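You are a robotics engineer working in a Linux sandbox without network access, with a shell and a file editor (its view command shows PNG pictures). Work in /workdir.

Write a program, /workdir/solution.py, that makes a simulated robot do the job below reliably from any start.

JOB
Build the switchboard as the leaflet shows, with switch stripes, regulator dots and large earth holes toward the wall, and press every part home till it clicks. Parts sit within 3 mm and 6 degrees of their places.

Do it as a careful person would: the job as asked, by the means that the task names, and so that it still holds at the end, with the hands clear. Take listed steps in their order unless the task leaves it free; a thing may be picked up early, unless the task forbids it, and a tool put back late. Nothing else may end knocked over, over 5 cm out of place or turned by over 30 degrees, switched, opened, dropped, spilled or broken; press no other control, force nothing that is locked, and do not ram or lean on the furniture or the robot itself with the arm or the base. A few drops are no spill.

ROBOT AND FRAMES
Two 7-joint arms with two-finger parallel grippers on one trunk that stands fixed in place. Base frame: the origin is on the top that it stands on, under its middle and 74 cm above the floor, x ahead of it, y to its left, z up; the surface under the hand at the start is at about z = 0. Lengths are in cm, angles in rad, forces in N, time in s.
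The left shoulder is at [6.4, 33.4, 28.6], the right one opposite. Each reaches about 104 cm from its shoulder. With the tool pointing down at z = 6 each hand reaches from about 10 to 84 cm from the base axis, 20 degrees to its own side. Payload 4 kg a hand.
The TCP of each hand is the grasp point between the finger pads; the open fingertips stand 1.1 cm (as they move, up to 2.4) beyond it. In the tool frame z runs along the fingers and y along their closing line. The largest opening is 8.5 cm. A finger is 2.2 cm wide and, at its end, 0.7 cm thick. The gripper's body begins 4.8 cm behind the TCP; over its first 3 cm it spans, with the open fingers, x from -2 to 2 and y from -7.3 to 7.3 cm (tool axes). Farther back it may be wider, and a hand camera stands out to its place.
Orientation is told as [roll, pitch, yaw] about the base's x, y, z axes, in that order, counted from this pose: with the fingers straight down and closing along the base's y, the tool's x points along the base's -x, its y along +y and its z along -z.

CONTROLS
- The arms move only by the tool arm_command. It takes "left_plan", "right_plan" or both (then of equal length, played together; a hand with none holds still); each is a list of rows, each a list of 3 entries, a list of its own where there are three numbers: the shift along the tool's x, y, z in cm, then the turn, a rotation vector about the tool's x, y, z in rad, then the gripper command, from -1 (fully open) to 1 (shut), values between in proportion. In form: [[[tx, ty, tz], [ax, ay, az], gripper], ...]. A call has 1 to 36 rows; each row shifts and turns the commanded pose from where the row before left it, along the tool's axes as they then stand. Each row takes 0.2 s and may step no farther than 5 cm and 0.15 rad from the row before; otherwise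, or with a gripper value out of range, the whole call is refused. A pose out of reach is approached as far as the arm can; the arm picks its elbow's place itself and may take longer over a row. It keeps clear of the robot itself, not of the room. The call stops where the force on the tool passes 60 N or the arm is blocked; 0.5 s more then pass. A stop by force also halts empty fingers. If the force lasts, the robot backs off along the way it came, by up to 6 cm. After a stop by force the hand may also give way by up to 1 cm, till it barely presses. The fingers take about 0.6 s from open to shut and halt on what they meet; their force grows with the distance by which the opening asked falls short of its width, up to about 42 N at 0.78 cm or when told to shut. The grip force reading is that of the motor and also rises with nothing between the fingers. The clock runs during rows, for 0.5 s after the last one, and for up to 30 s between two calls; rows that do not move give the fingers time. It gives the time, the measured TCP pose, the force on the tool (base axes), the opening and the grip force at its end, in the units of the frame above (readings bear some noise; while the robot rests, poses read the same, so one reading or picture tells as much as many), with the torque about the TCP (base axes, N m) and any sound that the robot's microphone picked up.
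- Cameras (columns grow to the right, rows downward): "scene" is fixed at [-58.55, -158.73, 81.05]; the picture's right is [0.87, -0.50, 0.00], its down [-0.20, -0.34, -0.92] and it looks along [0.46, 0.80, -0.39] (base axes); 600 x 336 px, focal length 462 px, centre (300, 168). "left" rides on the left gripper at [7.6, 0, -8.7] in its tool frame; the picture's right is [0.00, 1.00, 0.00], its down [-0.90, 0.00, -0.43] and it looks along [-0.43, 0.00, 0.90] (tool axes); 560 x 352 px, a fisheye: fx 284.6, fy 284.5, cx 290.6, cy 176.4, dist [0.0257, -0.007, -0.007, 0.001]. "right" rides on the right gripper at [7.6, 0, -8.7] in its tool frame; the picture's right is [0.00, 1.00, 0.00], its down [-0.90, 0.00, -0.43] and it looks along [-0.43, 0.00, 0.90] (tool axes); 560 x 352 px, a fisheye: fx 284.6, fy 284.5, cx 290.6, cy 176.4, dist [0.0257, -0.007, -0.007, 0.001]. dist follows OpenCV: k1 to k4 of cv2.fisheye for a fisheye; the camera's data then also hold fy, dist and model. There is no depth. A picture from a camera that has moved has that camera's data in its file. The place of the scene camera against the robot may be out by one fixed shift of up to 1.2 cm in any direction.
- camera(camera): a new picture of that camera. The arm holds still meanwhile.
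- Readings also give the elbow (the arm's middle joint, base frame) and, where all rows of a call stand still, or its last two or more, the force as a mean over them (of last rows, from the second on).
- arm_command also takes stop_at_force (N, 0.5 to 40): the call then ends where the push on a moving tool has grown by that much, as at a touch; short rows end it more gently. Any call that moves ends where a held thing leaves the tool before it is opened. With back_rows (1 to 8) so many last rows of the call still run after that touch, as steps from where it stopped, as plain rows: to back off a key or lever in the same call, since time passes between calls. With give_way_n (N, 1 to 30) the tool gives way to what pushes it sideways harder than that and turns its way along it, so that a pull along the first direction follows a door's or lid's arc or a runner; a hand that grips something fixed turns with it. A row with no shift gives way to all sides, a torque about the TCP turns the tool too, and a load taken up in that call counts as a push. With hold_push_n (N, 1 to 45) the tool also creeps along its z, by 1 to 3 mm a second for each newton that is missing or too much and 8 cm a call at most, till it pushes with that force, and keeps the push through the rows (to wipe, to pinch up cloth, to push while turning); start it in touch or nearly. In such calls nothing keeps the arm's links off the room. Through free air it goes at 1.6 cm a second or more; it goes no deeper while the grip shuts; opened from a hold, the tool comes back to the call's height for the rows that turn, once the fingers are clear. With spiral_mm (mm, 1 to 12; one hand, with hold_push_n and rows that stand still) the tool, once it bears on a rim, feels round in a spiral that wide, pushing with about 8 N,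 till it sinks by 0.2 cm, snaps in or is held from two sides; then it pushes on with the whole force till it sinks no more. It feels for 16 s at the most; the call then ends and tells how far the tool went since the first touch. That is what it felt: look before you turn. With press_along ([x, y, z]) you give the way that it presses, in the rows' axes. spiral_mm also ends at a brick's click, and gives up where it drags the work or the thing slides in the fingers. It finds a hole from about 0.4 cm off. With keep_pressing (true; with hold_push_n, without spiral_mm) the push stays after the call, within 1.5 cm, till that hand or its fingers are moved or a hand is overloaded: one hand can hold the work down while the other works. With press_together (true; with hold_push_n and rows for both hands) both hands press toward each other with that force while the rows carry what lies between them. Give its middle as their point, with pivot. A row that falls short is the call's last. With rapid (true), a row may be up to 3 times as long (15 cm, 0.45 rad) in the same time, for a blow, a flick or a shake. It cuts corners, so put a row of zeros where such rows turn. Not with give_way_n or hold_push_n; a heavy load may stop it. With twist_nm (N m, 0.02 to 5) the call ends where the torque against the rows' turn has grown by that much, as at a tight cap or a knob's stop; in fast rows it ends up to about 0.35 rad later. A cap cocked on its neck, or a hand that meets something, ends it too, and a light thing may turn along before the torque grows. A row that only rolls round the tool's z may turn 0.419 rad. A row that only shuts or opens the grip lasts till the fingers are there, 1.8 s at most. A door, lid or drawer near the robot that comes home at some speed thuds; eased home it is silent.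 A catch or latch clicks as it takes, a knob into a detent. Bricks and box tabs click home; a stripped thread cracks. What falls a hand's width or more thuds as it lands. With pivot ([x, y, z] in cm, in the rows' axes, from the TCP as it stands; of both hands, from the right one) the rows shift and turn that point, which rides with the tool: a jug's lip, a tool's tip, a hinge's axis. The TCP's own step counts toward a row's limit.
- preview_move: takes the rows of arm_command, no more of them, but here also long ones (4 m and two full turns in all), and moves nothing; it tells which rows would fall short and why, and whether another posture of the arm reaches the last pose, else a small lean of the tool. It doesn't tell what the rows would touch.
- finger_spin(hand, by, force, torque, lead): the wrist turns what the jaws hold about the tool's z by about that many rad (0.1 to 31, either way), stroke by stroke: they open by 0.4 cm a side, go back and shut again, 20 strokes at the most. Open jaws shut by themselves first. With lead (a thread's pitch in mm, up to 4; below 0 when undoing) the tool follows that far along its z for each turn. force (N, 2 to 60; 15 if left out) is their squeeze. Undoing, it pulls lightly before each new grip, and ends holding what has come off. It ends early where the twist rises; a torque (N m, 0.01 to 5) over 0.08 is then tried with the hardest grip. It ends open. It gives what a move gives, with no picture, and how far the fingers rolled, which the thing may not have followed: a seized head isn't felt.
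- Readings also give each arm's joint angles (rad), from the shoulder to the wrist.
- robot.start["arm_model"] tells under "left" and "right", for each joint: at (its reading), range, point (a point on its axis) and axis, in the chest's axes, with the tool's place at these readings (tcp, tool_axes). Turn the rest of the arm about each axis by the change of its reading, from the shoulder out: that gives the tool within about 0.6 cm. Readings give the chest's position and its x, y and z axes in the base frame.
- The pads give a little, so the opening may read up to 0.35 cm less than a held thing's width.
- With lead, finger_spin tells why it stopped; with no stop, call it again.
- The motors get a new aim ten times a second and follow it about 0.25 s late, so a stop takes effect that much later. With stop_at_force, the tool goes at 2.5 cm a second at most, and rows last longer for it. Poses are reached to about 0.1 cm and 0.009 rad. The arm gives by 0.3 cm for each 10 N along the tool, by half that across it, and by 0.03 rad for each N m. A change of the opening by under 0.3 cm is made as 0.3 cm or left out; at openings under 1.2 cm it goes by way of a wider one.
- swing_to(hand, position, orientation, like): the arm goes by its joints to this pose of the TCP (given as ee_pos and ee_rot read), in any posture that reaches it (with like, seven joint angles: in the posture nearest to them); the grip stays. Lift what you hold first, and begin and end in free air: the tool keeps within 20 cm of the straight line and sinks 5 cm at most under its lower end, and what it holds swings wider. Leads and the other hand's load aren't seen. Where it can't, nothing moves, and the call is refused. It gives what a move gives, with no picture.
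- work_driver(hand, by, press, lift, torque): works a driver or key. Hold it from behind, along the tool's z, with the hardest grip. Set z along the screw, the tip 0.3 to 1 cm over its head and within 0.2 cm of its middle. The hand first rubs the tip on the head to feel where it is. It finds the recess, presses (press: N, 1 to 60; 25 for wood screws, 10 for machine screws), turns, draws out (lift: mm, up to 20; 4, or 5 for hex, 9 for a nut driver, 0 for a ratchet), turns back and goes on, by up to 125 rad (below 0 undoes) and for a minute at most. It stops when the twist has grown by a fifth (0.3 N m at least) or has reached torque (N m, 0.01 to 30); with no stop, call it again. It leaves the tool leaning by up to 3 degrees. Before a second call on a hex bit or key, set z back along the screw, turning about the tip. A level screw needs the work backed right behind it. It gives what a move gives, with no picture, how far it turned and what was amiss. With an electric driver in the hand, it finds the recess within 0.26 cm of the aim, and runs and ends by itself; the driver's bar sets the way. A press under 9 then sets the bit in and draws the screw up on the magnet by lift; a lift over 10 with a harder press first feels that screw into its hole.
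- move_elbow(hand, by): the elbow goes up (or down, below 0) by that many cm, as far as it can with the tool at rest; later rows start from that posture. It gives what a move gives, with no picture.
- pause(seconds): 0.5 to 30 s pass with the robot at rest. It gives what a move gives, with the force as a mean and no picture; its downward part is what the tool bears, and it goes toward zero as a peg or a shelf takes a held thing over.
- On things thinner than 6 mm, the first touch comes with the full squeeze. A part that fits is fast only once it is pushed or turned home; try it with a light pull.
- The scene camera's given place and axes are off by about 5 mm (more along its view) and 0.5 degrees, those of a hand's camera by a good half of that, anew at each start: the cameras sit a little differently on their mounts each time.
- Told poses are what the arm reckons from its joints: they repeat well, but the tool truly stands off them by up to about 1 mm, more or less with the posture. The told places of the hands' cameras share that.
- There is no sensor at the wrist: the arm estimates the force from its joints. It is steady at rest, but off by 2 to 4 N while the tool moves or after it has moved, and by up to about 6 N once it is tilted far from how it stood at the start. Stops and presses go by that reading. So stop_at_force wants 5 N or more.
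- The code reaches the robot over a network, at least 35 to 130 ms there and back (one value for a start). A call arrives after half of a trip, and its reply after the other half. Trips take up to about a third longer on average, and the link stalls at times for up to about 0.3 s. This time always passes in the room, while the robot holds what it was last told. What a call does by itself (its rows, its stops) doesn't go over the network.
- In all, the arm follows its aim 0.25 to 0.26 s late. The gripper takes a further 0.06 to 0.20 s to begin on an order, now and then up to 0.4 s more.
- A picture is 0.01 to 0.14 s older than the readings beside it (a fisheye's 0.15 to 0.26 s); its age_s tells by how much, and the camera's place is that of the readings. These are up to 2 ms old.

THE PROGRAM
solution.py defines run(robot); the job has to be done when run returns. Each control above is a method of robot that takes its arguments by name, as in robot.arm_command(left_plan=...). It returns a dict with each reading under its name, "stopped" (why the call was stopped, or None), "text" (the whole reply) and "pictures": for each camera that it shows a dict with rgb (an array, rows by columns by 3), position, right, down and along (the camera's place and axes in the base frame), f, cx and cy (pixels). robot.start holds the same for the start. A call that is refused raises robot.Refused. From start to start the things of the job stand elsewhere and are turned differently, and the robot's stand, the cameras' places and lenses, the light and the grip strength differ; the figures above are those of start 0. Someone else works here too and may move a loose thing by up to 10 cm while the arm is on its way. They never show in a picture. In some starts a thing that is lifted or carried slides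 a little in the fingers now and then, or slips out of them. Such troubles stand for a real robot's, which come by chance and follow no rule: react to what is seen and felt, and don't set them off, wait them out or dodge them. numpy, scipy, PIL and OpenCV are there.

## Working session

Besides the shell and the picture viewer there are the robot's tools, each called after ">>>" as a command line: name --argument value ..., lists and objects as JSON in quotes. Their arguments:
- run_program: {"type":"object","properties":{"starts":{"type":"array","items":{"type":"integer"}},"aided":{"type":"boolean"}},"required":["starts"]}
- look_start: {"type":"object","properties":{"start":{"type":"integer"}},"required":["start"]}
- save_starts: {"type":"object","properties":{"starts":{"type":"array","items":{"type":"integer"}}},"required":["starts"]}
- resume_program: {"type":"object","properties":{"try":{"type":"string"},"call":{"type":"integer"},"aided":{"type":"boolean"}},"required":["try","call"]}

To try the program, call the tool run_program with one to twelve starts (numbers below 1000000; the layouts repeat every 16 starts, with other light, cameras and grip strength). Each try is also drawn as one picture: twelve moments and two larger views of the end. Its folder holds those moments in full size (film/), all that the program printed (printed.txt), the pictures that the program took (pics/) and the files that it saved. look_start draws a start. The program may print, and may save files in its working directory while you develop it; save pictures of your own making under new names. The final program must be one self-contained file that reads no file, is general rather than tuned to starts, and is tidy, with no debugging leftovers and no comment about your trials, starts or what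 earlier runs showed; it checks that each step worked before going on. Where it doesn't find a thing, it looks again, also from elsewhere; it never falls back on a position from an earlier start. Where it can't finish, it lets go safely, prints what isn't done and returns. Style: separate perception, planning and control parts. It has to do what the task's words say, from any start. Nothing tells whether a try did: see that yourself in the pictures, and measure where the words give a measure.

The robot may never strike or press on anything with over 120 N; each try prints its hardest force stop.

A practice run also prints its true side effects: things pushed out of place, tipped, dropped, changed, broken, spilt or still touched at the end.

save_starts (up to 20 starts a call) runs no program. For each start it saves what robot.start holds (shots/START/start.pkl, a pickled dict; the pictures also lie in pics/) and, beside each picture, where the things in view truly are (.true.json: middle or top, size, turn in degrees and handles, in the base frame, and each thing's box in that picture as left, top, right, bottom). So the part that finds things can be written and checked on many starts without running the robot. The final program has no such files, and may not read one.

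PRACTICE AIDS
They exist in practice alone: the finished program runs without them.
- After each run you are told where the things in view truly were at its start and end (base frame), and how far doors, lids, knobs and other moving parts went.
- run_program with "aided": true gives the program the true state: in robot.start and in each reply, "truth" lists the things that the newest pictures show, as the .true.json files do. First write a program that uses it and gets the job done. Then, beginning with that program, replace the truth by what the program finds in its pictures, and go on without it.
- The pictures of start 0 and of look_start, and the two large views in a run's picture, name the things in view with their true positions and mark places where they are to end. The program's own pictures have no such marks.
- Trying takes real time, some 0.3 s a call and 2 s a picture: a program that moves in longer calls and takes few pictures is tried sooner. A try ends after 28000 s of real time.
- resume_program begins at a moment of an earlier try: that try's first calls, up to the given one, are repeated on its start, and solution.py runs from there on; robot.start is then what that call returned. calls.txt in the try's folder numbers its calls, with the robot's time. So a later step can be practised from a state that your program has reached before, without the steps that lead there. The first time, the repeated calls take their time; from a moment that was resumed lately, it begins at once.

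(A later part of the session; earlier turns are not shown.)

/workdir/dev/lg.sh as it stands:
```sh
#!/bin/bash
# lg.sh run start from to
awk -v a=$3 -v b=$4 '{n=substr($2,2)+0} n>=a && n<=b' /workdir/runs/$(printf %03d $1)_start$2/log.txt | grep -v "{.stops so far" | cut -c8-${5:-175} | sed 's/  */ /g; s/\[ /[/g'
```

>>> run_program --starts '[28,29,30,31,32,33,34,35,36,37,38,39]' --aided true

```text
start 28: the program ran to its end; ended at 1321 s after 770 calls; force stops 0; side effects: none; picture: runs/019_start28/film.png
truly, at the start (base frame, cm): white switch module middle [28.9, -31.9, 1.1], turned -125.0 degrees; white switch module middle [48.7, -5.9, 1.1], turned -129.0 degrees; white switch module middle [35.8, 20.3, 1.1], turned 113.0 degrees; grey blank module middle [26.3, 1.7, 1.1], turned 51.0 degrees; white switch module middle [28.6, -12.1, 1.1], turned 46.0 degrees; white switch module middle [18.6, -29.8, 1.1], turned -34.0 degrees; regulator module middle [48.8, -57.2, 2.0], turned -80.0 degrees; outlet module middle [57.8, -16.6, 1.5], turned -157.0 degrees; red switch module middle [37.8, -5.3, 1.1], turned -75.0 degrees; indicator module middle [35.9, -36.2, 1.1], turned -2.0 degrees; grey blank module middle [32.9, 7.1, 1.1], turned 154.0 degrees; red switch module middle [19.7, -20.1, 1.1], turned -78.0 degrees; outlet module middle [43.1, -41.3, 1.5], turned -66.0 degrees; regulator grip middle [12.0, -16.5, 0.8], turned -6.0 degrees; orange lens middle [7.2, -3.7, 0.7], turned 177.0 degrees; switchboard cover middle [70.5, -42.9, 2.0], turned -60.0 degrees
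truly, at the end (base frame, cm): white switch module middle [46.2, -19.7, 4.9], turned -45.0 degrees; white switch module middle [49.5, -22.9, 4.9], turned -45.0 degrees; white switch module middle [43.0, -16.4, 4.9], turned -45.0 degrees; grey blank module middle [44.2, -28.2, 4.7], turned -45.0 degrees; white switch module middle [44.5, -18.1, 4.9], turned -45.0 degrees; white switch module middle [51.1, -24.5, 4.9], turned -45.0 degrees; regulator module middle [53.5, -27.0, 5.2], turned -45.0 degrees; outlet module middle [48.2, -32.3, 4.7], turned -45.0 degrees; red switch module middle [40.9, -24.9, 4.9], turned -45.0 degrees; indicator module middle [42.5, -26.6, 5.0], turned 135.0 degrees; grey blank module middle [47.8, -21.3, 4.7], turned -45.0 degrees; red switch module middle [45.8, -29.8, 4.9], turned -45.0 degrees; outlet module middle [38.4, -22.5, 4.7], turned -45.0 degrees; regulator grip middle [53.5, -27.0, 6.9], turned -114.0 degrees; orange lens middle [42.5, -26.6, 6.8], turned 92.0 degrees; switchboard cover middle [46.0, -24.7, 5.6], turned -45.0 degrees
#257 Trying again, since the fingers did not get the white switch.
#285 Trying again, since the white switch slipped out of the fingers.
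#770 The switchboard is built.

start 29: the program ran to its end; ended at 1364 s after 830 calls; force stops 0; side effects: none; picture: runs/019_start29/film.png
truly, at the start (base frame, cm): white switch module middle [23.8, -3.7, 1.1], turned -82.0 degrees; white switch module middle [30.9, -28.0, 1.1], turned -155.0 degrees; white switch module middle [30.3, 19.6, 1.1], turned 120.0 degrees; grey blank module middle [22.2, -24.6, 1.1], turned 157.0 degrees; white switch module middle [10.5, -11.5, 1.1], turned 0.0 degrees; white switch module middle [30.7, -11.9, 1.1], turned -87.0 degrees; regulator module middle [57.0, -60.2, 2.0], turned 66.0 degrees; outlet module middle [56.7, -48.8, 1.5], turned 105.0 degrees; red switch module middle [9.6, 0.3, 1.1], turned -118.0 degrees; indicator module middle [42.5, -40.5, 1.1], turned -89.0 degrees; grey blank module middle [52.8, -9.0, 1.1], turned 103.0 degrees; red switch module middle [40.1, 8.1, 1.1], turned -66.0 degrees; outlet module middle [73.9, -61.5, 1.5], turned -141.0 degrees; regulator grip middle [12.9, -28.0, 0.8], turned -3.0 degrees; orange lens middle [34.7, -4.3, 0.7], turned 130.0 degrees; switchboard cover middle [74.8, -40.0, 2.0], turned -40.0 degrees
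truly, at the end (base frame, cm): white switch module middle [44.6, -18.0, 4.9], turned -45.0 degrees; white switch module middle [51.1, -24.5, 4.9], turned -45.0 degrees; white switch module middle [46.2, -19.6, 4.9], turned -45.0 degrees; grey blank module middle [47.8, -21.2, 4.7], turned 135.0 degrees; white switch module middle [49.5, -22.9, 4.9], turned -45.0 degrees; white switch module middle [43.0, -16.4, 4.9], turned -45.0 degrees; regulator module middle [53.5, -27.0, 5.2], turned -45.0 degrees; outlet module middle [38.4, -22.5, 4.7], turned -45.0 degrees; red switch module middle [45.8, -29.8, 4.9], turned -45.0 degrees; indicator module middle [42.5, -26.6, 5.0], turned -45.0 degrees; grey blank module middle [44.2, -28.2, 4.7], turned 135.0 degrees; red switch module middle [40.9, -24.9, 4.9], turned -45.0 degrees; outlet module middle [48.2, -32.3, 4.7], turned -45.0 degrees; regulator grip middle [53.5, -27.0, 6.9], turned -26.0 degrees; orange lens middle [42.5, -26.6, 6.8], turned 102.0 degrees; switchboard cover middle [46.0, -24.7, 5.6], turned 135.0 degrees
#768 Trying again, since the regulator grip does not go into its place.
#829 The switchboard is built.

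start 30: the program ran to its end; ended at 1296 s after 792 calls; force stops 0; side effects: none; picture: runs/019_start30/film.png
truly, at the start (base frame, cm): white switch module middle [31.2, 19.1, 1.1], turned -87.0 degrees; white switch module middle [23.7, -39.7, 1.1], turned -77.0 degrees; white switch module middle [29.2, -4.6, 1.1], turned -128.0 degrees; grey blank module middle [23.8, 7.3, 1.1], turned 84.0 degrees; white switch module middle [20.9, -16.7, 1.1], turned -86.0 degrees; white switch module middle [11.2, 3.1, 1.1], turned -83.0 degrees; regulator module middle [51.2, -59.7, 2.0], turned 50.0 degrees; outlet module middle [57.7, -13.1, 1.5], turned -129.0 degrees; red switch module middle [32.0, 4.0, 1.1], turned 49.0 degrees; indicator module middle [35.5, -37.0, 1.1], turned 110.0 degrees; grey blank module middle [17.4, 15.0, 1.1], turned 94.0 degrees; red switch module middle [20.3, -4.8, 1.1], turned -36.0 degrees; outlet module middle [52.6, -69.1, 1.5], turned 12.0 degrees; regulator grip middle [7.9, -17.3, 0.8], turned 23.0 degrees; orange lens middle [36.6, -8.4, 0.7], turned 151.0 degrees; switchboard cover middle [73.3, -47.8, 2.0], turned -30.0 degrees
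truly, at the end (base frame, cm): white switch module middle [49.5, -22.9, 4.9], turned -45.0 degrees; white switch module middle [46.2, -19.7, 4.9], turned -45.0 degrees; white switch module middle [43.0, -16.4, 4.9], turned -45.0 degrees; grey blank module middle [47.8, -21.3, 4.7], turned 135.0 degrees; white switch module middle [44.6, -18.0, 4.9], turned -45.0 degrees; white switch module middle [51.1, -24.5, 4.9], turned -45.0 degrees; regulator module middle [53.5, -27.0, 5.2], turned -45.0 degrees; outlet module middle [38.4, -22.5, 4.7], turned -45.0 degrees; red switch module middle [40.9, -24.9, 4.9], turned -45.0 degrees; indicator module middle [42.5, -26.6, 5.0], turned 135.0 degrees; grey blank module middle [44.2, -28.2, 4.7], turned -45.0 degrees; red switch module middle [45.8, -29.8, 4.9], turned -45.0 degrees; outlet module middle [48.2, -32.3, 4.7], turned -45.0 degrees; regulator grip middle [53.5, -27.0, 6.9], turned 0.0 degrees; orange lens middle [42.5, -26.6, 6.8], turned 131.0 degrees; switchboard cover middle [46.0, -24.7, 5.6], turned 135.0 degrees
#279 Trying again, since the white switch slipped out of the fingers.
#370 Trying again, since the white switch slipped out of the fingers.
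#789 The switchboard is built.

start 31: the program ran to its end; ended at 1482 s after 937 calls; force stops 0; side effects: none; picture: runs/019_start31/film.png
truly, at the start (base frame, cm): white switch module middle [20.5, 14.6, 1.1], turned -125.0 degrees; white switch module middle [19.0, -33.4, 1.1], turned 154.0 degrees; white switch module middle [32.1, 8.4, 1.1], turned -145.0 degrees; grey blank module middle [12.4, -11.6, 1.1], turned 76.0 degrees; white switch module middle [24.4, -5.4, 1.1], turned 137.0 degrees; white switch module middle [37.1, 0.6, 1.1], turned 137.0 degrees; regulator module middle [70.9, -65.2, 2.0], turned -17.0 degrees; outlet module middle [26.9, -45.8, 1.5], turned -28.0 degrees; red switch module middle [35.8, -34.4, 1.1], turned 60.0 degrees; indicator module middle [40.3, 19.2, 1.1], turned 37.0 degrees; grey blank module middle [29.7, -11.8, 1.1], turned -127.0 degrees; red switch module middle [14.9, -22.4, 1.1], turned -135.0 degrees; outlet module middle [47.2, -54.4, 1.5], turned -90.0 degrees; regulator grip middle [22.0, -13.9, 0.8], turned -179.0 degrees; orange lens middle [26.1, -30.3, 0.7], turned 41.0 degrees; switchboard cover middle [69.2, -41.0, 2.0], turned -59.0 degrees
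truly, at the end (base frame, cm): white switch module middle [51.1, -24.5, 4.9], turned -45.0 degrees; white switch module middle [43.0, -16.4, 4.9], turned -45.0 degrees; white switch module middle [49.5, -22.9, 4.9], turned -45.0 degrees; grey blank module middle [44.2, -28.2, 4.7], turned 135.0 degrees; white switch module middle [46.2, -19.6, 4.9], turned -45.0 degrees; white switch module middle [44.6, -18.0, 4.9], turned -45.0 degrees; regulator module middle [53.5, -27.0, 5.2], turned -45.0 degrees; outlet module middle [48.2, -32.3, 4.7], turned -45.0 degrees; red switch module middle [40.9, -24.9, 4.9], turned -45.0 degrees; indicator module middle [42.5, -26.6, 5.0], turned 135.0 degrees; grey blank module middle [47.8, -21.2, 4.7], turned -45.0 degrees; red switch module middle [45.8, -29.8, 4.9], turned -45.0 degrees; outlet module middle [38.4, -22.5, 4.7], turned -45.0 degrees; regulator grip middle [53.5, -27.0, 6.9], turned 62.0 degrees; orange lens middle [42.5, -26.6, 6.8], turned -47.0 degrees; switchboard cover middle [46.0, -24.7, 5.6], turned -45.0 degrees
#198 Trying again, since the white switch slipped out of the fingers.
#711 Trying again, since the lens does not go into its place.
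#740 Trying again, since the lens does not go into its place.
#770 Trying again, since the lens does not go into its place.
#799 Trying again, since the lens does not go into its place.
#869 Trying again, since the regulator grip does not go into its place.
#932 The switchboard is built.

start 32: the program ran to its end; ended at 1353 s after 814 calls; force stops 0; side effects: none; picture: runs/019_start32/film.png
truly, at the start (base frame, cm): white switch module middle [24.9, 14.3, 1.1], turned -51.0 degrees; white switch module middle [0.3, -8.8, 1.1], turned -97.0 degrees; white switch module middle [17.9, 4.2, 1.1], turned 98.0 degrees; grey blank module middle [10.5, 11.1, 1.1], turned -9.0 degrees; white switch module middle [34.6, 18.6, 1.1], turned -150.0 degrees; white switch module middle [12.1, -8.9, 1.1], turned 168.0 degrees; regulator module middle [22.3, -61.7, 2.0], turned -71.0 degrees; outlet module middle [16.6, -42.6, 1.5], turned 133.0 degrees; red switch module middle [36.7, 29.9, 1.1], turned 78.0 degrees; indicator module middle [49.3, 23.9, 1.1], turned -10.0 degrees; grey blank module middle [12.8, -19.8, 1.1], turned 64.0 degrees; red switch module middle [11.1, 24.9, 1.1], turned 143.0 degrees; outlet module middle [14.8, -57.0, 1.5], turned 33.0 degrees; regulator grip middle [32.1, 3.6, 0.8], turned 74.0 degrees; orange lens middle [15.7, 32.3, 0.7], turned 74.0 degrees; switchboard cover middle [37.0, -49.5, 2.0], turned -89.0 degrees
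truly, at the end (base frame, cm): white switch module middle [33.8, -16.1, 4.9], turned -90.0 degrees; white switch module middle [33.8, -18.4, 4.9], turned -90.0 degrees; white switch module middle [33.8, -9.2, 4.9], turned -90.0 degrees; grey blank module middle [33.8, -13.8, 4.7], turned -90.0 degrees; white switch module middle [33.8, -6.9, 4.9], turned -90.0 degrees; white switch module middle [33.8, -11.5, 4.9], turned -90.0 degrees; regulator module middle [33.8, -21.9, 5.2], turned -90.0 degrees; outlet module middle [26.3, -21.9, 4.7], turned -90.0 degrees; red switch module middle [26.3, -18.4, 4.9], turned -90.0 degrees; grey blank module middle [26.3, -16.1, 4.7], turned -90.0 degrees; outlet module middle [26.3, -8.1, 4.7], turned -90.0 degrees; regulator grip middle [33.8, -21.9, 6.9], turned 70.0 degrees; switchboard cover middle [30.0, -15.0, 5.6], turned -90.0 degrees
#692 Trying again, since the lens does not go into its place.
#771 Trying again, since the cover slipped out of the fingers.
#813 The switchboard is built.

start 33: the program ran to its end; ended at 1468 s after 922 calls; force stops 0; side effects: none; picture: runs/019_start33/film.png
truly, at the start (base frame, cm): white switch module middle [21.3, -6.3, 1.1], turned 180.0 degrees; white switch module middle [13.2, -19.0, 1.1], turned -69.0 degrees; white switch module middle [40.5, 1.7, 1.1], turned 41.0 degrees; grey blank module middle [22.7, -24.9, 1.1], turned -11.0 degrees; white switch module middle [7.7, 9.1, 1.1], turned -8.0 degrees; white switch module middle [4.8, -21.5, 1.1], turned 118.0 degrees; regulator module middle [44.3, -46.3, 2.0], turned 157.0 degrees; outlet module middle [53.5, -11.4, 1.5], turned 148.0 degrees; red switch module middle [10.5, 18.0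, 1.1], turned -103.0 degrees; indicator module middle [26.4, 21.5, 1.1], turned 57.0 degrees; grey blank module middle [24.1, 4.6, 1.1], turned 39.0 degrees; red switch module middle [13.0, -8.8, 1.1], turned 45.0 degrees; outlet module middle [36.1, -37.3, 1.5], turned -70.0 degrees; regulator grip middle [36.1, 5.9, 0.8], turned 35.0 degrees; orange lens middle [31.3, 8.4, 0.7], turned 127.0 degrees; switchboard cover middle [63.0, -41.2, 2.0], turned -35.0 degrees
truly, at the end (base frame, cm): white switch module middle [39.1, -12.6, 4.9], turned -45.0 degrees; white switch module middle [35.9, -9.3, 4.9], turned -45.0 degrees; white switch module middle [37.5, -10.9, 4.9], turned -45.0 degrees; grey blank module middle [37.0, -21.2, 4.7], turned -45.0 degrees; white switch module middle [42.4, -15.8, 4.9], turned -45.0 degrees; white switch module middle [44.0, -17.4, 4.9], turned -45.0 degrees; regulator module middle [46.4, -19.9, 5.2], turned -45.0 degrees; outlet module middle [41.1, -25.2, 4.7], turned -45.0 degrees; red switch module middle [38.7, -22.7, 4.9], turned -45.0 degrees; indicator module middle [35.4, -19.5, 5.0], turned -45.0 degrees; grey blank module middle [40.8, -14.2, 4.7], turned -45.0 degrees; red switch module middle [33.8, -17.9, 4.9], turned -45.0 degrees; outlet module middle [31.4, -15.5, 4.7], turned -45.0 degrees; regulator grip middle [46.4, -19.9, 6.9], turned -19.0 degrees; orange lens middle [35.4, -19.5, 6.8], turned 127.0 degrees; switchboard cover middle [38.9, -17.7, 5.6], turned -45.0 degrees
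#706 Trying again, since the lens does not go into its place.
#735 Trying again, since the lens does not go into its place.
#765 Trying again, since the lens does not go into its place.
#794 Trying again, since the lens does not go into its place.
#854 Trying again, since the regulator grip does not go into its place.
#917 The switchboard is built.

start 34: the program ran to its end; ended at 1318 s after 807 calls; force stops 1, the hardest at 60 N; side effects: none; picture: runs/019_start34/film.png
truly, at the start (base frame, cm): white switch module middle [31.8, 42.6, 1.1], turned -155.0 degrees; white switch module middle [58.0, 45.1, 1.1], turned 153.0 degrees; white switch module middle [76.2, 24.6, 1.1], turned -155.0 degrees; grey blank module middle [77.9, 43.5, 1.1], turned 14.0 degrees; white switch module middle [69.1, 32.0, 1.1], turned -79.0 degrees; white switch module middle [63.7, 37.3, 1.1], turned -110.0 degrees; regulator module middle [7.4, 16.2, 2.0], turned 34.0 degrees; outlet module middle [27.5, 34.4, 1.5], turned -104.0 degrees; red switch module middle [50.5, 61.7, 1.1], turned -8.0 degrees; indicator module middle [41.4, 41.5, 1.1], turned 31.0 degrees; grey blank module middle [74.8, 37.5, 1.1], turned 44.0 degrees; red switch module middle [44.9, 48.4, 1.1], turned 101.0 degrees; outlet module middle [14.1, 11.4, 1.5], turned -173.0 degrees; regulator grip middle [84.8, 48.9, 0.8], turned -129.0 degrees; orange lens middle [64.1, 62.4, 0.7], turned -88.0 degrees; switchboard cover middle [25.5, -2.2, 2.0], turned -145.0 degrees
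truly, at the end (base frame, cm): white switch module middle [47.8, 21.2, 4.9], turned -135.0 degrees; white switch module middle [54.3, 27.7, 4.9], turned -135.0 degrees; white switch module middle [46.2, 19.6, 4.9], turned -135.0 degrees; grey blank module middle [42.5, 26.5, 4.7], turned 45.0 degrees; white switch module middle [51.1, 24.5, 4.9], turned -135.0 degrees; white switch module middle [52.7, 26.1, 4.9], turned -135.0 degrees; regulator module middle [43.7, 17.2, 5.2], turned -135.0 degrees; outlet module middle [38.4, 22.5, 4.7], turned -135.0 degrees; red switch module middle [45.8, 29.8, 4.9], turned -135.0 degrees; indicator module middle [44.1, 28.2, 5.0], turned -135.0 degrees; grey blank module middle [49.5, 22.9, 4.7], turned 45.0 degrees; red switch module middle [40.9, 24.9, 4.9], turned -135.0 degrees; outlet module middle [48.2, 32.3, 4.7], turned -135.0 degrees; regulator grip middle [43.7, 17.2, 6.9], turned -144.0 degrees; orange lens middle [44.1, 28.2, 6.8], turned 161.0 degrees; switchboard cover middle [46.0, 24.7, 5.6], turned -135.0 degrees
#741 Trying again, since the regulator grip does not go into its place.
#806 The switchboard is built.

start 35: the program ran to its end; ended at 1284 s after 776 calls; force stops 0; side effects: none; picture: runs/019_start35/film.png
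truly, at the start (base frame, cm): white switch module middle [39.5, -36.0, 1.1], turned 54.0 degrees; white switch module middle [43.3, -47.2, 1.1], turned -127.0 degrees; white switch module middle [31.0, -3.8, 1.1], turned -77.0 degrees; grey blank module middle [16.9, -25.6, 1.1], turned 108.0 degrees; white switch module middle [9.8, -8.1, 1.1], turned -37.0 degrees; white switch module middle [28.1, -17.9, 1.1], turned 70.0 degrees; regulator module middle [59.3, -47.4, 2.0], turned 132.0 degrees; outlet module middle [51.8, -53.4, 1.5], turned 91.0 degrees; red switch module middle [32.4, -43.1, 1.1], turned -40.0 degrees; indicator module middle [52.9, -11.9, 1.1], turned 86.0 degrees; grey blank module middle [45.2, -1.9, 1.1], turned 48.0 degrees; red switch module middle [34.3, 4.6, 1.1], turned 167.0 degrees; outlet module middle [62.6, -57.2, 1.5], turned 94.0 degrees; regulator grip middle [31.4, 20.0, 0.8], turned 65.0 degrees; orange lens middle [26.0, 1.2, 0.7], turned 48.0 degrees; switchboard cover middle [67.7, -37.9, 2.0], turned -43.0 degrees
truly, at the end (base frame, cm): white switch module middle [44.6, -18.0, 4.9], turned -45.0 degrees; white switch module middle [46.2, -19.6, 4.9], turned -45.0 degrees; white switch module middle [43.0, -16.4, 4.9], turned -45.0 degrees; grey blank module middle [44.2, -28.2, 4.7], turned -45.0 degrees; white switch module middle [51.1, -24.5, 4.9], turned -45.0 degrees; white switch module middle [49.5, -22.9, 4.9], turned -45.0 degrees; regulator module middle [53.5, -27.0, 5.2], turned -45.0 degrees; outlet module middle [38.4, -22.5, 4.7], turned -45.0 degrees; red switch module middle [40.9, -25.0, 4.9], turned -45.0 degrees; indicator module middle [42.5, -26.6, 5.0], turned 135.0 degrees; grey blank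 module middle [47.8, -21.3, 4.7], turned -45.0 degrees; red switch module middle [45.8, -29.8, 4.9], turned -45.0 degrees; outlet module middle [48.2, -32.3, 4.7], turned -45.0 degrees; regulator grip middle [53.5, -27.0, 6.9], turned 12.0 degrees; orange lens middle [42.5, -26.6, 6.8], turned 1.0 degrees; switchboard cover middle [46.0, -24.7, 5.6], turned -45.0 degrees
#498 Trying again, since the fingers did not get the indicator.
#772 The switchboard is built.

start 36: the program ran to its end; ended at 1215 s after 764 calls; force stops 0; side effects: none; picture: runs/019_start36/film.png
truly, at the start (base frame, cm): white switch module middle [38.3, 38.5, 1.1], turned 118.0 degrees; white switch module middle [65.2, 54.2, 1.1], turned -149.0 degrees; white switch module middle [71.1, 46.5, 1.1], turned -59.0 degrees; grey blank module middle [58.7, 43.5, 1.1], turned -32.0 degrees; white switch module middle [79.4, 30.5, 1.1], turned -36.0 degrees; white switch module middle [30.0, 48.7, 1.1], turned -87.0 degrees; regulator module middle [12.1, 8.9, 2.0], turned -104.0 degrees; outlet module middle [0.1, 15.4, 1.5], turned 116.0 degrees; red switch module middle [33.8, 32.8, 1.1], turned 113.0 degrees; indicator module middle [67.5, 64.1, 1.1], turned -20.0 degrees; grey blank module middle [83.1, 40.0, 1.1], turned -31.0 degrees; red switch module middle [72.0, 28.2, 1.1], turned 57.0 degrees; outlet module middle [25.9, 14.1, 1.5], turned -83.0 degrees; regulator grip middle [57.3, 50.3, 0.8], turned 163.0 degrees; orange lens middle [62.8, 36.6, 0.7], turned 16.0 degrees; switchboard cover middle [32.2, 0.8, 2.0], turned -138.0 degrees
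truly, at the end (base frame, cm): white switch module middle [47.8, 21.2, 4.9], turned -135.0 degrees; white switch module middle [46.2, 19.6, 4.9], turned -135.0 degrees; white switch module middle [52.7, 26.1, 4.9], turned -135.0 degrees; grey blank module middle [49.5, 22.9, 4.7], turned -135.0 degrees; white switch module middle [51.1, 24.5, 4.9], turned -135.0 degrees; white switch module middle [54.3, 27.8, 4.9], turned -135.0 degrees; regulator module middle [43.7, 17.2, 5.2], turned -135.0 degrees; outlet module middle [38.4, 22.5, 4.7], turned -135.0 degrees; red switch module middle [40.9, 24.9, 4.9], turned -135.0 degrees; indicator module middle [44.2, 28.2, 5.0], turned -135.0 degrees; grey blank module middle [42.5, 26.6, 4.7], turned -135.0 degrees; red switch module middle [45.8, 29.8, 4.9], turned -135.0 degrees; outlet module middle [48.2, 32.3, 4.7], turned -135.0 degrees; regulator grip middle [43.7, 17.2, 6.9], turned 153.0 degrees; orange lens middle [44.2, 28.2, 6.8], turned 32.0 degrees; switchboard cover middle [46.0, 24.7, 5.6], turned -135.0 degrees
#369 Trying again, since the fingers did not get the regulator.
#764 The switchboard is built.

start 37: the program ran to its end; ended at 1299 s after 798 calls; force stops 0; side effects: none; picture: runs/019_start37/film.png
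truly, at the start (base frame, cm): white switch module middle [46.2, 51.2, 1.1], turned 72.0 degrees; white switch module middle [57.2, 40.9, 1.1], turned -11.0 degrees; white switch module middle [75.0, 45.2, 1.1], turned 159.0 degrees; grey blank module middle [66.9, 65.5, 1.1], turned 104.0 degrees; white switch module middle [65.2, 31.4, 1.1], turned 80.0 degrees; white switch module middle [64.4, 55.4, 1.1], turned 153.0 degrees; regulator module middle [36.3, 41.0, 2.0], turned 154.0 degrees; outlet module middle [24.8, 34.5, 1.5], turned 154.0 degrees; red switch module middle [62.1, 46.2, 1.1], turned -51.0 degrees; indicator module middle [89.7, 42.9, 1.1], turned -9.0 degrees; grey blank module middle [83.9, 37.3, 1.1], turned 140.0 degrees; red switch module middle [87.2, 25.3, 1.1], turned 167.0 degrees; outlet module middle [-0.1, 14.7, 1.5], turned 118.0 degrees; regulator grip middle [56.1, 50.5, 0.8], turned 170.0 degrees; orange lens middle [64.4, 39.7, 0.7], turned -42.0 degrees; switchboard cover middle [22.1, 5.0, 2.0], turned -127.0 degrees
truly, at the end (base frame, cm): white switch module middle [52.7, 26.1, 4.9], turned -135.0 degrees; white switch module middle [54.3, 27.7, 4.9], turned -135.0 degrees; white switch module middle [46.2, 19.6, 4.9], turned -135.0 degrees; grey blank module middle [49.5, 22.9, 4.7], turned 45.0 degrees; white switch module middle [51.1, 24.5, 4.9], turned -135.0 degrees; white switch module middle [47.8, 21.2, 4.9], turned -135.0 degrees; regulator module middle [43.7, 17.2, 5.2], turned -135.0 degrees; outlet module middle [48.2, 32.3, 4.7], turned -135.0 degrees; red switch module middle [45.8, 29.8, 4.9], turned -135.0 degrees; indicator module middle [44.2, 28.2, 5.0], turned -135.0 degrees; grey blank module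 middle [42.5, 26.5, 4.7], turned 45.0 degrees; red switch module middle [40.9, 24.9, 4.9], turned -135.0 degrees; outlet module middle [38.4, 22.5, 4.7], turned -135.0 degrees; regulator grip middle [43.7, 17.2, 6.9], turned 144.0 degrees; orange lens middle [44.2, 28.2, 6.8], turned -33.0 degrees; switchboard cover middle [46.0, 24.7, 5.6], turned -135.0 degrees
#221 Trying again, since the blank slipped out of the fingers.
#545 Trying again, since the blank slipped out of the fingers.
#703 Trying again, since the fingers did not get the lens.
#795 The switchboard is built.

start 38: the program ran to its end; ended at 1453 s after 913 calls; force stops 2, the hardest at 60 N; side effects: none; picture: runs/019_start38/film.png
truly, at the start (base frame, cm): white switch module middle [64.7, 38.7, 1.1], turned 35.0 degrees; white switch module middle [54.6, 42.5, 1.1], turned 60.0 degrees; white switch module middle [71.9, 44.9, 1.1], turned 137.0 degrees; grey blank module middle [58.5, 49.2, 1.1], turned -177.0 degrees; white switch module middle [65.6, 58.7, 1.1], turned -118.0 degrees; white switch module middle [42.1, 45.2, 1.1], turned 87.0 degrees; regulator module middle [19.7, 36.7, 2.0], turned 46.0 degrees; outlet module middle [13.5, 17.4, 1.5], turned 123.0 degrees; red switch module middle [75.9, 37.6, 1.1], turned -149.0 degrees; indicator module middle [30.9, 31.2, 1.1], turned -48.0 degrees; grey blank module middle [49.7, 61.8, 1.1], turned -8.0 degrees; red switch module middle [57.6, 17.9, 1.1], turned -64.0 degrees; outlet module middle [8.5, 10.1, 1.5], turned -151.0 degrees; regulator grip middle [69.6, 52.9, 0.8], turned -52.0 degrees; orange lens middle [52.6, 55.8, 0.7], turned 87.0 degrees; switchboard cover middle [29.7, 3.1, 2.0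], turned -148.0 degrees
truly, at the end (base frame, cm): white switch module middle [52.7, 26.1, 4.9], turned -135.0 degrees; white switch module middle [54.3, 27.7, 4.9], turned -135.0 degrees; white switch module middle [47.8, 21.2, 4.9], turned -135.0 degrees; grey blank module middle [49.5, 22.9, 4.7], turned 45.0 degrees; white switch module middle [46.2, 19.6, 4.9], turned -135.0 degrees; white switch module middle [51.1, 24.5, 4.9], turned -135.0 degrees; regulator module middle [43.7, 17.2, 5.2], turned -135.0 degrees; outlet module middle [48.2, 32.3, 4.7], turned -135.0 degrees; red switch module middle [45.8, 29.8, 4.9], turned -135.0 degrees; indicator module middle [44.1, 28.2, 5.0], turned -135.0 degrees; grey blank module middle [42.5, 26.5, 4.7], turned -135.0 degrees; red switch module middle [40.9, 24.9, 4.9], turned -135.0 degrees; outlet module middle [38.4, 22.5, 4.7], turned -135.0 degrees; regulator grip middle [43.7, 17.2, 6.9], turned -111.0 degrees; orange lens middle [44.2, 28.2, 6.8], turned 56.0 degrees; switchboard cover middle [46.0, 24.7, 5.6], turned -135.0 degrees
#171 Trying again, since the white switch slipped out of the fingers.
#482 Trying again, since the red switch slipped out of the fingers.
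#767 Trying again, since the lens does not go into its place.
#837 Trying again, since the regulator grip does not go into its place.
#909 The switchboard is built.

start 39: the program ran to its end; ended at 1252 s after 742 calls; force stops 1, the hardest at 60 N; side effects: none; picture: runs/019_start39/film.png
truly, at the start (base frame, cm): white switch module middle [6.7, -22.6, 1.1], turned -82.0 degrees; white switch module middle [27.8, -31.6, 1.1], turned -44.0 degrees; white switch module middle [28.7, 3.9, 1.1], turned -53.0 degrees; grey blank module middle [36.8, 7.0, 1.1], turned -133.0 degrees; white switch module middle [12.0, 6.7, 1.1], turned 77.0 degrees; white switch module middle [25.2, 15.2, 1.1], turned -145.0 degrees; regulator module middle [43.1, -39.1, 2.0], turned 133.0 degrees; outlet module middle [54.3, -52.1, 1.5], turned -105.0 degrees; red switch module middle [26.4, -4.5, 1.1], turned -150.0 degrees; indicator module middle [15.4, -22.5, 1.1], turned 131.0 degrees; grey blank module middle [51.1, -9.2, 1.1], turned 58.0 degrees; red switch module middle [19.4, -12.5, 1.1], turned -38.0 degrees; outlet module middle [49.0, -45.4, 1.5], turned -159.0 degrees; regulator grip middle [10.5, -9.6, 0.8], turned 54.0 degrees; orange lens middle [7.1, 12.4, 0.7], turned 133.0 degrees; switchboard cover middle [61.6, -35.1, 2.0], turned -63.0 degrees
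truly, at the end (base frame, cm): white switch module middle [42.3, -15.9, 4.9], turned -45.0 degrees; white switch module middle [39.1, -12.6, 4.9], turned -45.0 degrees; white switch module middle [35.9, -9.3, 4.9], turned -45.0 degrees; grey blank module middle [37.1, -21.1, 4.7], turned -45.0 degrees; white switch module middle [44.0, -17.5, 4.9], turned -45.0 degrees; white switch module middle [37.5, -10.9, 4.9], turned -45.0 degrees; regulator module middle [46.4, -19.9, 5.2], turned -45.0 degrees; outlet module middle [41.1, -25.2, 4.7], turned -45.0 degrees; red switch module middle [33.8, -17.9, 4.9], turned -45.0 degrees; indicator module middle [35.5, -19.5, 5.0], turned 135.0 degrees; grey blank module middle [40.7, -14.2, 4.7], turned -45.0 degrees; red switch module middle [38.7, -22.7, 4.9], turned -45.0 degrees; outlet module middle [31.4, -15.5, 4.7], turned -45.0 degrees; regulator grip middle [46.4, -19.9, 6.9], turned 31.0 degrees; orange lens middle [35.5, -19.5, 6.8], turned 146.0 degrees; switchboard cover middle [38.9, -17.7, 5.6], turned -45.0 degrees
#742 The switchboard is built.
```

```bash
cd /workdir; cp solution.py dev/solution_019.py; bash dev/lg.sh 19 31 690 830 170
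```

```text
#694 take l lens at [26.01 -30.39 0.65] up 1.00 tilt 0 w 1.7/3.0 cost 19 doubt 0.0 -> seat 0 | true orange lens d=[0.09 0.09 0.05] yaw 41.0 tilt 0
#700 hold fit 0.44 d [-0. 0.01 0.14] rot [-0. -0. 0.] | true orange lens d=[0.07 -0.06 0.16] yaw -34.0 tilt 0
#703 feel 6 STOP left [0.01 0.04 0.47] push 1.8
#707 hold fit 0.43 d [-0. 0.01 0.14] rot [-0. -0. 0.] | true orange lens d=[0.12 0.01 0.18] yaw -33.0 tilt 0
#710 feel 6 STOP left [-0.01 0.03 0.45] push 2.1
#711 !! Trying again, since the lens does not go into its place.
#715 hold fit 0.51 d [-0. 0. 0.23] rot [0. -0. -0.] | true orange lens d=[0.08 -0.08 0.24] yaw -79.0 tilt 0
#717 feel 6 ok left [-0.03 -0.02 -0.02] push 2.8
#719 === seat 13 lens
#723 take l lens at [22.79 -27.01 0.64] up 1.00 tilt 0 w 1.7/3.0 cost 17 doubt 0.0 -> seat 0 | true orange lens d=[0.11 0.01 0.06] yaw -78.0 tilt 0
#729 hold fit 0.40 d [0. 0.01 0.06] rot [-0. 0. 0.] | true orange lens d=[0.04 0.02 0.08] yaw -38.0 tilt 0
#732 feel 6 STOP left [0.05 0. 0.45] push 1.2
#736 hold fit 0.41 d [0. 0.01 0.06] rot [-0. 0. 0.] | true orange lens d=[0.02 0.06 0.1 ] yaw -38.0 tilt 0
#739 feel 6 STOP left [0.02 0.01 0.49] push 0.9
#740 !! Trying again, since the lens does not go into its place.
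#744 hold fit 0.47 d [-0. 0. 0.06] rot [-0. 0. 0.] | true orange lens d=[0.06 0.04 0.07] yaw -83.0 tilt 0
#746 feel 6 ok left [-0. -0.02 0.17] push 5.0
#749 === seat 13 lens
#753 take l lens at [22.8 -26.93 0.65] up 1.00 tilt 0 w 1.7/3.0 cost 17 doubt 0.0 -> seat 0 | true orange lens d=[0.1 0.03 0.05] yaw -82.0 tilt 0
#759 hold fit 0.48 d [-0. 0.01 0.14] rot [-0. 0. 0.] | true orange lens d=[0.06 0.05 0.14] yaw -42.0 tilt 0
#762 feel 6 STOP left [0.03 0.03 0.43] push 0.3
#766 hold fit 0.45 d [-0. 0.01 0.13] rot [-0. 0. 0.] | true orange lens d=[0.08 0.04 0.14] yaw -42.0 tilt 0
#769 feel 6 STOP left [0.03 0.02 0.46] push 1.7
#770 !! Trying again, since the lens does not go into its place.
#774 hold fit 0.42 d [-0. 0. 0.14] rot [-0. -0. 0.] | true orange lens d=[0.04 0.03 0.15] yaw -87.0 tilt 0
#776 feel 6 ok left [0.04 -0.04 0.14] push 3.6
#778 === seat 13 lens
#782 take l lens at [22.84 -26.96 0.65] up 1.00 tilt 0 w 1.7/3.0 cost 17 doubt 0.0 -> seat 0 | true orange lens d=[0.06 -0.04 0.05] yaw -87.0 tilt 0
#788 hold fit 0.41 d [0. 0.01 0.1 ] rot [-0. -0. 0.] | true orange lens d=[-0. -0.02 0.07] yaw -43.0 tilt 0
#791 feel 6 STOP left [0.02 0.05 0.48] push 0.6
#795 hold fit 0.44 d [0. 0.01 0.09] rot [-0. -0. 0.] | true orange lens d=[0.07 0.04 0.08] yaw -43.0 tilt 0
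#798 feel 6 STOP left [0.02 0.03 0.47] push 0.2
#799 !! Trying again, since the lens does not go into its place.
#803 hold fit 0.41 d [-0. 0. 0.15] rot [-0. -0. 0.] | true orange lens d=[0.07 0.04 0.12] yaw -88.0 tilt 0
#805 feel 6 ok left [-0. -0.02 0.12] push 3.0
#807 === seat 13 lens
#811 take l lens at [22.79 -26.96 0.65] up 1.00 tilt 0 w 1.7/3.0 cost 17 doubt 0.0 -> seat 0 | true orange lens d=[0.11 0.06 0.05] yaw -88.0 tilt 0
#817 hold fit 0.37 d [-0. 0.01 0.04] rot [-0. -0. 0.] | true orange lens d=[0.04 0.02 0.06] yaw -47.0 tilt 0
#820 feel 6 STOP left [0.02 0.05 0.49] push 1.9
#824 hold fit 0.46 d [0. 0.01 0.06] rot [-0. -0. 0.] | true orange lens d=[0.03 0.09 0.13] yaw -47.0 tilt 0
#827 feel 6 STOP left [0.04 0.04 0.09] push 2.2
```

```bash
cd /workdir; for s in 28 29 30 31 32 33 34 35 36 37 38 39; do echo "-- $s"; awk '/=== seat 13/{f=1} /=== seat 15/{f=0} f' runs/019_start$s/log.txt | grep -E "=== seat|feel|heard|push" | grep -v "feel 6 ok" | sed -E 's/^ *[0-9.]+ #[0-9]+ +//; s/ +/ /g; s/=== seat ([0-9]+).*/\n S\1:/; s/feel ([0-9]+) (STOP|ok) left \[ ?([-0-9.]+) +([-0-9.]+) +([-0-9.]+) ?\] push/f\1(\3,\4,\5)/; s/~ arm_command//; s/\{.heard.: .(.{0,12}).*/<\1>/; s/ z [0-9.]+//' | tr '\n' ' ' | cut -c1-620; echo; done
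```

```text
-- 28
  S13: f6(0.02,-0.01,0.28) 2.2 f22(0.06,-0.,0.81) 19.4  <snap'}> push 25.9   S14: f6(0.14,-0.09,0.21) 3.8 f6(0.02,0.02,0.19) 2.9 f22(0.02,-0.06,0.83) 16.8 push 22.7 push 28.1  <snap'}> push 32.3 

-- 29
  S13:  <snap'}> f22(0.01,0.02,0.67) 16.2   S14: f6(0.01,-0.02,0.24) 0.7 f6(0.03,0.01,0.79) -0.9 f6(0.03,0.01,0.8) -1.2 f6(0.04,0.01,0.18) -0.5   S14: f6(0.02,0.04,0.15) 0.0 f22(0.05,0.,0.8) 14.9 push 18.7  <snap'}> push 24.7 

-- 30
  S13: f6(0.04,0.02,0.12) 0.5 f22(0.08,0.02,0.71) 16.2  <snap'}> push 20.3   S14: f6(-0.03,-0.04,0.25) 0.1 f6(-0.,0.06,0.12) -0.2 f22(0.05,-0.,0.73) 14.0 push 19.4 push 25.4  <snap'}> push 29.5 

-- 31
  S13: f6(0.01,0.04,0.47) 1.8 f6(-0.01,0.03,0.45) 2.1   S13: f6(0.05,0.,0.45) 1.2 f6(0.02,0.01,0.49) 0.9   S13: f6(0.03,0.03,0.43) 0.3 f6(0.03,0.02,0.46) 1.7   S13: f6(0.02,0.05,0.48) 0.6 f6(0.02,0.03,0.47) 0.2   S13: f6(0.02,0.05,0.49) 1.9 f6(0.04,0.04,0.09) 2.2 f22(0.,-0.08,0.75) 9.9 push 13.6 push 17.5 push 21.2  <snap'}> push 23.1   S14: f6(-0.01,0.05,0.73) 0.1 f6(-0.02,0.02,0.77) 0.2 f6(0.03,0.01,0.17) 0.6   S14: f22(0.05,-0.01,0.8) 11.4 push 17.1 push 23.0 push 28.2  <snap'}> push 33.0 

-- 32
  S13: f6(-0.01,-0.03,0.44) 1.3 f6(-0.01,-0.02,0.46) 0.6 f6(0.01,-0.07,0.17) 1.2   S13: f6(0.02,-0.01,0.43) 1.1 f6(0.02,-0.01,0.08) 1.6  <snap'}> f22(0.03,-0.02,0.71) 20.0   S14: f6(0.01,0.04,0.23) 1.2  {'stopped': "stopped in row 8 (right hand): the force on the tool changed by as much as was asked; the commanded pose now lies on the row's line, as far along as t", 'heard': 'snap'} f22(0.07,0.03,0.74) 2.1 

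-- 33
  S13: f6(-0.03,-0.,0.58) 1.3 f6(-0.02,-0.03,0.55) -0.2 f6(-0.02,-0.,0.21) 2.1   S13: f6(0.01,-0.02,0.48) 2.3 f6(0.02,-0.03,0.45) 2.3   S13: f6(-0.04,0.01,0.47) 0.8 f6(-0.03,-0.01,0.43) 1.2 f6(0.,0.06,0.23) 1.6   S13: f6(0.03,-0.01,0.48) 2.1 f6(-0.03,-0.03,0.51) 1.1 f6(0.06,0.02,0.18) 2.0   S13: f6(-0.02,-0.02,0.45) 1.5 f6(-0.01,-0.05,0.05) 2.3  <snap'}> f22(-0.02,0.01,0.7) 20.3   S14: f6(0.,0.01,0.81) 2.1 f6(-0.01,0.,0.81) 1.8 f6(0.03,0.02,0.28) 2.7   S14: f6(-0.,-0.02,0.19) 2.7 f22(0.01,-0.,0.83) 18.3  <snap'}> push 23.4 

-- 34
  S13: f6(0.03,0.02,0.62) 0.3 f6(0.02,0.,0.28) 0.6  <snap'}> f22(-0.02,-0.02,0.72) 15.2   S14: f6(0.04,0.01,0.9) 0.2 f6(0.02,-0.03,0.81) 0.0   S14: f6(-0.06,0.02,0.2) 0.5 f22(0.05,-0.01,0.82) 17.5 push 24.1 push 30.2  <snap'}> push 35.9 

-- 35
  S13: f6(0.02,0.03,0.12) 3.2  <snap'}> f22(0.02,0.03,0.68) 18.3   S14: f22(0.01,0.01,0.79) 13.1 push 18.7 push 24.4  <snap'}> push 28.8 

-- 36
  S13: f6(0.04,-0.05,0.51) 0.5  <snap'}> f22(0.02,-0.03,0.7) 17.4   S14: f22(0.06,-0.05,0.8) 17.3 push 23.9 push 30.1  <snap'}> push 34.6 

-- 37
  S13:   S13: f6(0.06,0.01,0.16) 2.5 f22(0.11,-0.05,0.78) 19.0  <snap'}> push 25.2   S14: f6(0.03,-0.01,0.87) 3.1 f22(0.05,-0.06,0.79) 17.6 push 24.2 push 30.1  <snap'}> push 35.8 

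-- 38
  S13: f6(0.01,0.,0.62) 1.4 f6(0.02,0.03,0.58) 2.9   S13: f6(0.01,0.02,0.52) 3.0 f22(0.12,-0.1,0.9) 22.1  <snap'}> push 25.2   S14: f6(-0.03,-0.01,0.71) 2.1 f6(0.02,-0.01,0.81) 2.7   S14: f6(-0.04,0.01,0.71) 3.1 f22(0.07,-0.01,0.82) 17.2 push 23.8 push 29.8  <snap'}> push 35.8 

-- 39
  S13: f6(0.05,0.02,0.16) 3.5 f22(0.01,0.03,0.75) 21.5  <snap'}> push 27.4   S14: f6(0.02,-0.02,0.19) 0.5 f22(0.,-0.05,0.8) 11.3 push 15.5 push 19.5 push 23.6 push 26.3 push 30.4 push 34.5 push 38.3  <snap'}> push 41.4 
```

```bash
cd /workdir; bash dev/lg.sh 19 28 248 275 190; echo; bash dev/lg.sh 19 35 490 512 190; echo; bash dev/lg.sh 19 36 362 385 190; echo; bash dev/lg.sh 19 37 696 716 190; grep -h "feel 20" runs/019_*/log.txt | sed -E 's/.*left \[ *([-0-9.]+) +([-0-9.]+) +([-0-9.]+) *\].*/\3/' | awk '{printf "%.1f\n",$1}' | sort -n | uniq -c | tr '\n' ' '
```

```text
#248 seated True | true grey blank d=[-0.06 -0.03 0.05] yaw -45.0 tilt 0
#248 === seat 4 white switch
#253 take l white switch at [48.69 -5.91 1.04] up 0.07 tilt 0 w 4.5/5.8 cost 95 doubt 7.7 -> [22.11 -9.12] 0 | true white switc d=[0.01 0.01 0.06] yaw -129.0 tilt 86
#257 !! Trying again, since the fingers did not get the white switch.
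#258 === seat 4 white switch
#261 lose white switch [48.69 -5.91 1.04]
#266 take l white switch at [45.49 -1.11 2.2 ] up 0.14 tilt 10 w 2.2/3.5 cost 99 doubt 7.6 -> [33.98 6.59] 10 | true white switc d=[-0.09 0.01 -0. ] yaw -56.0 tilt 82
#272 hold fit 0.49 d [0. 0. -0.03] rot [-0.1 -0.4 0.1] | true white switc d=[-0. -0.02 -0.11] yaw -30.0 tilt 82
#274 feel 6 STOP left [-0.03 -0. 0.33] push 3.6

#494 take r indicator at [52.87 -11.98 1.1 ] up 0.07 tilt -20 w 3.6/4.9 cost 120 doubt 17.5 -> [38.38 -43.54] -20 | true indicator m d=[0.03 0.08 -0. ] yaw 86.0 tilt 86
#498 !! Trying again, since the fingers did not get the indicator.
#499 === seat 9 indicator
#503 lose indicator [52.87 -11.98 1.1 ]
#507 view r [-10. 12. 24.] 7
#512 take r indicator at [59.29 -16.18 1.08] up 0.07 tilt 0 w 4.5/5.8 cost 80 doubt 11.0 -> [55.56 -48.41] 0 | true indicator m d=[0.01 0.08 0.02] yaw 80.0 tilt 86

#365 take r regulator at [12.06 8.98 2.02] up 1.00 tilt 0 w 4.5/5.8 cost 27 doubt 64.7 -> seat 0 | true regulator m d=[0.04 -0.08 -0.02] yaw -104.0 tilt 0
#369 !! Trying again, since the fingers did not get the regulator.
#370 === seat 6 regulator
#373 lose regulator [12.06 8.98 2.02]
#378 take r regulator at [3.71 9.67 2.01] up 1.00 tilt -10 w 4.5/5.8 cost 68 doubt 73.5 -> [18.8 26.46] -10 | true regulator m d=[-0.01 -0.17 -0.01] yaw -107.0 tilt 0
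#385 hold fit 0.87 d [0. -0.05 0.06] rot [0. 0.6 0. ] | true regulator m d=[-0.02 -0.07 -0.03] yaw -150.0 tilt 0

#699 take l lens at [64.52 39.84 0.64] up 1.00 tilt 0 w 1.7/3.0 cost 4 doubt 0.0 -> seat 0 | true orange lens d=[-0.12 -0.14 0.06] yaw -42.0 tilt 0
#703 !! Trying again, since the fingers did not get the lens.
#704 === seat 13 lens
#707 lose lens [64.52 39.84 0.64]
#711 take l lens at [57.9 37.93 0.64] up 1.00 tilt 0 w 1.7/3.0 cost 7 doubt 0.0 -> seat 0 | true orange lens d=[-0.1 -0.13 0.06] yaw -50.0 tilt 0
      4 -0.1      16 -0.0       8 0.0       5 0.1       3 0.2      51 0.3      42 0.4       7 0.5      18 0.6       2 0.7 
```

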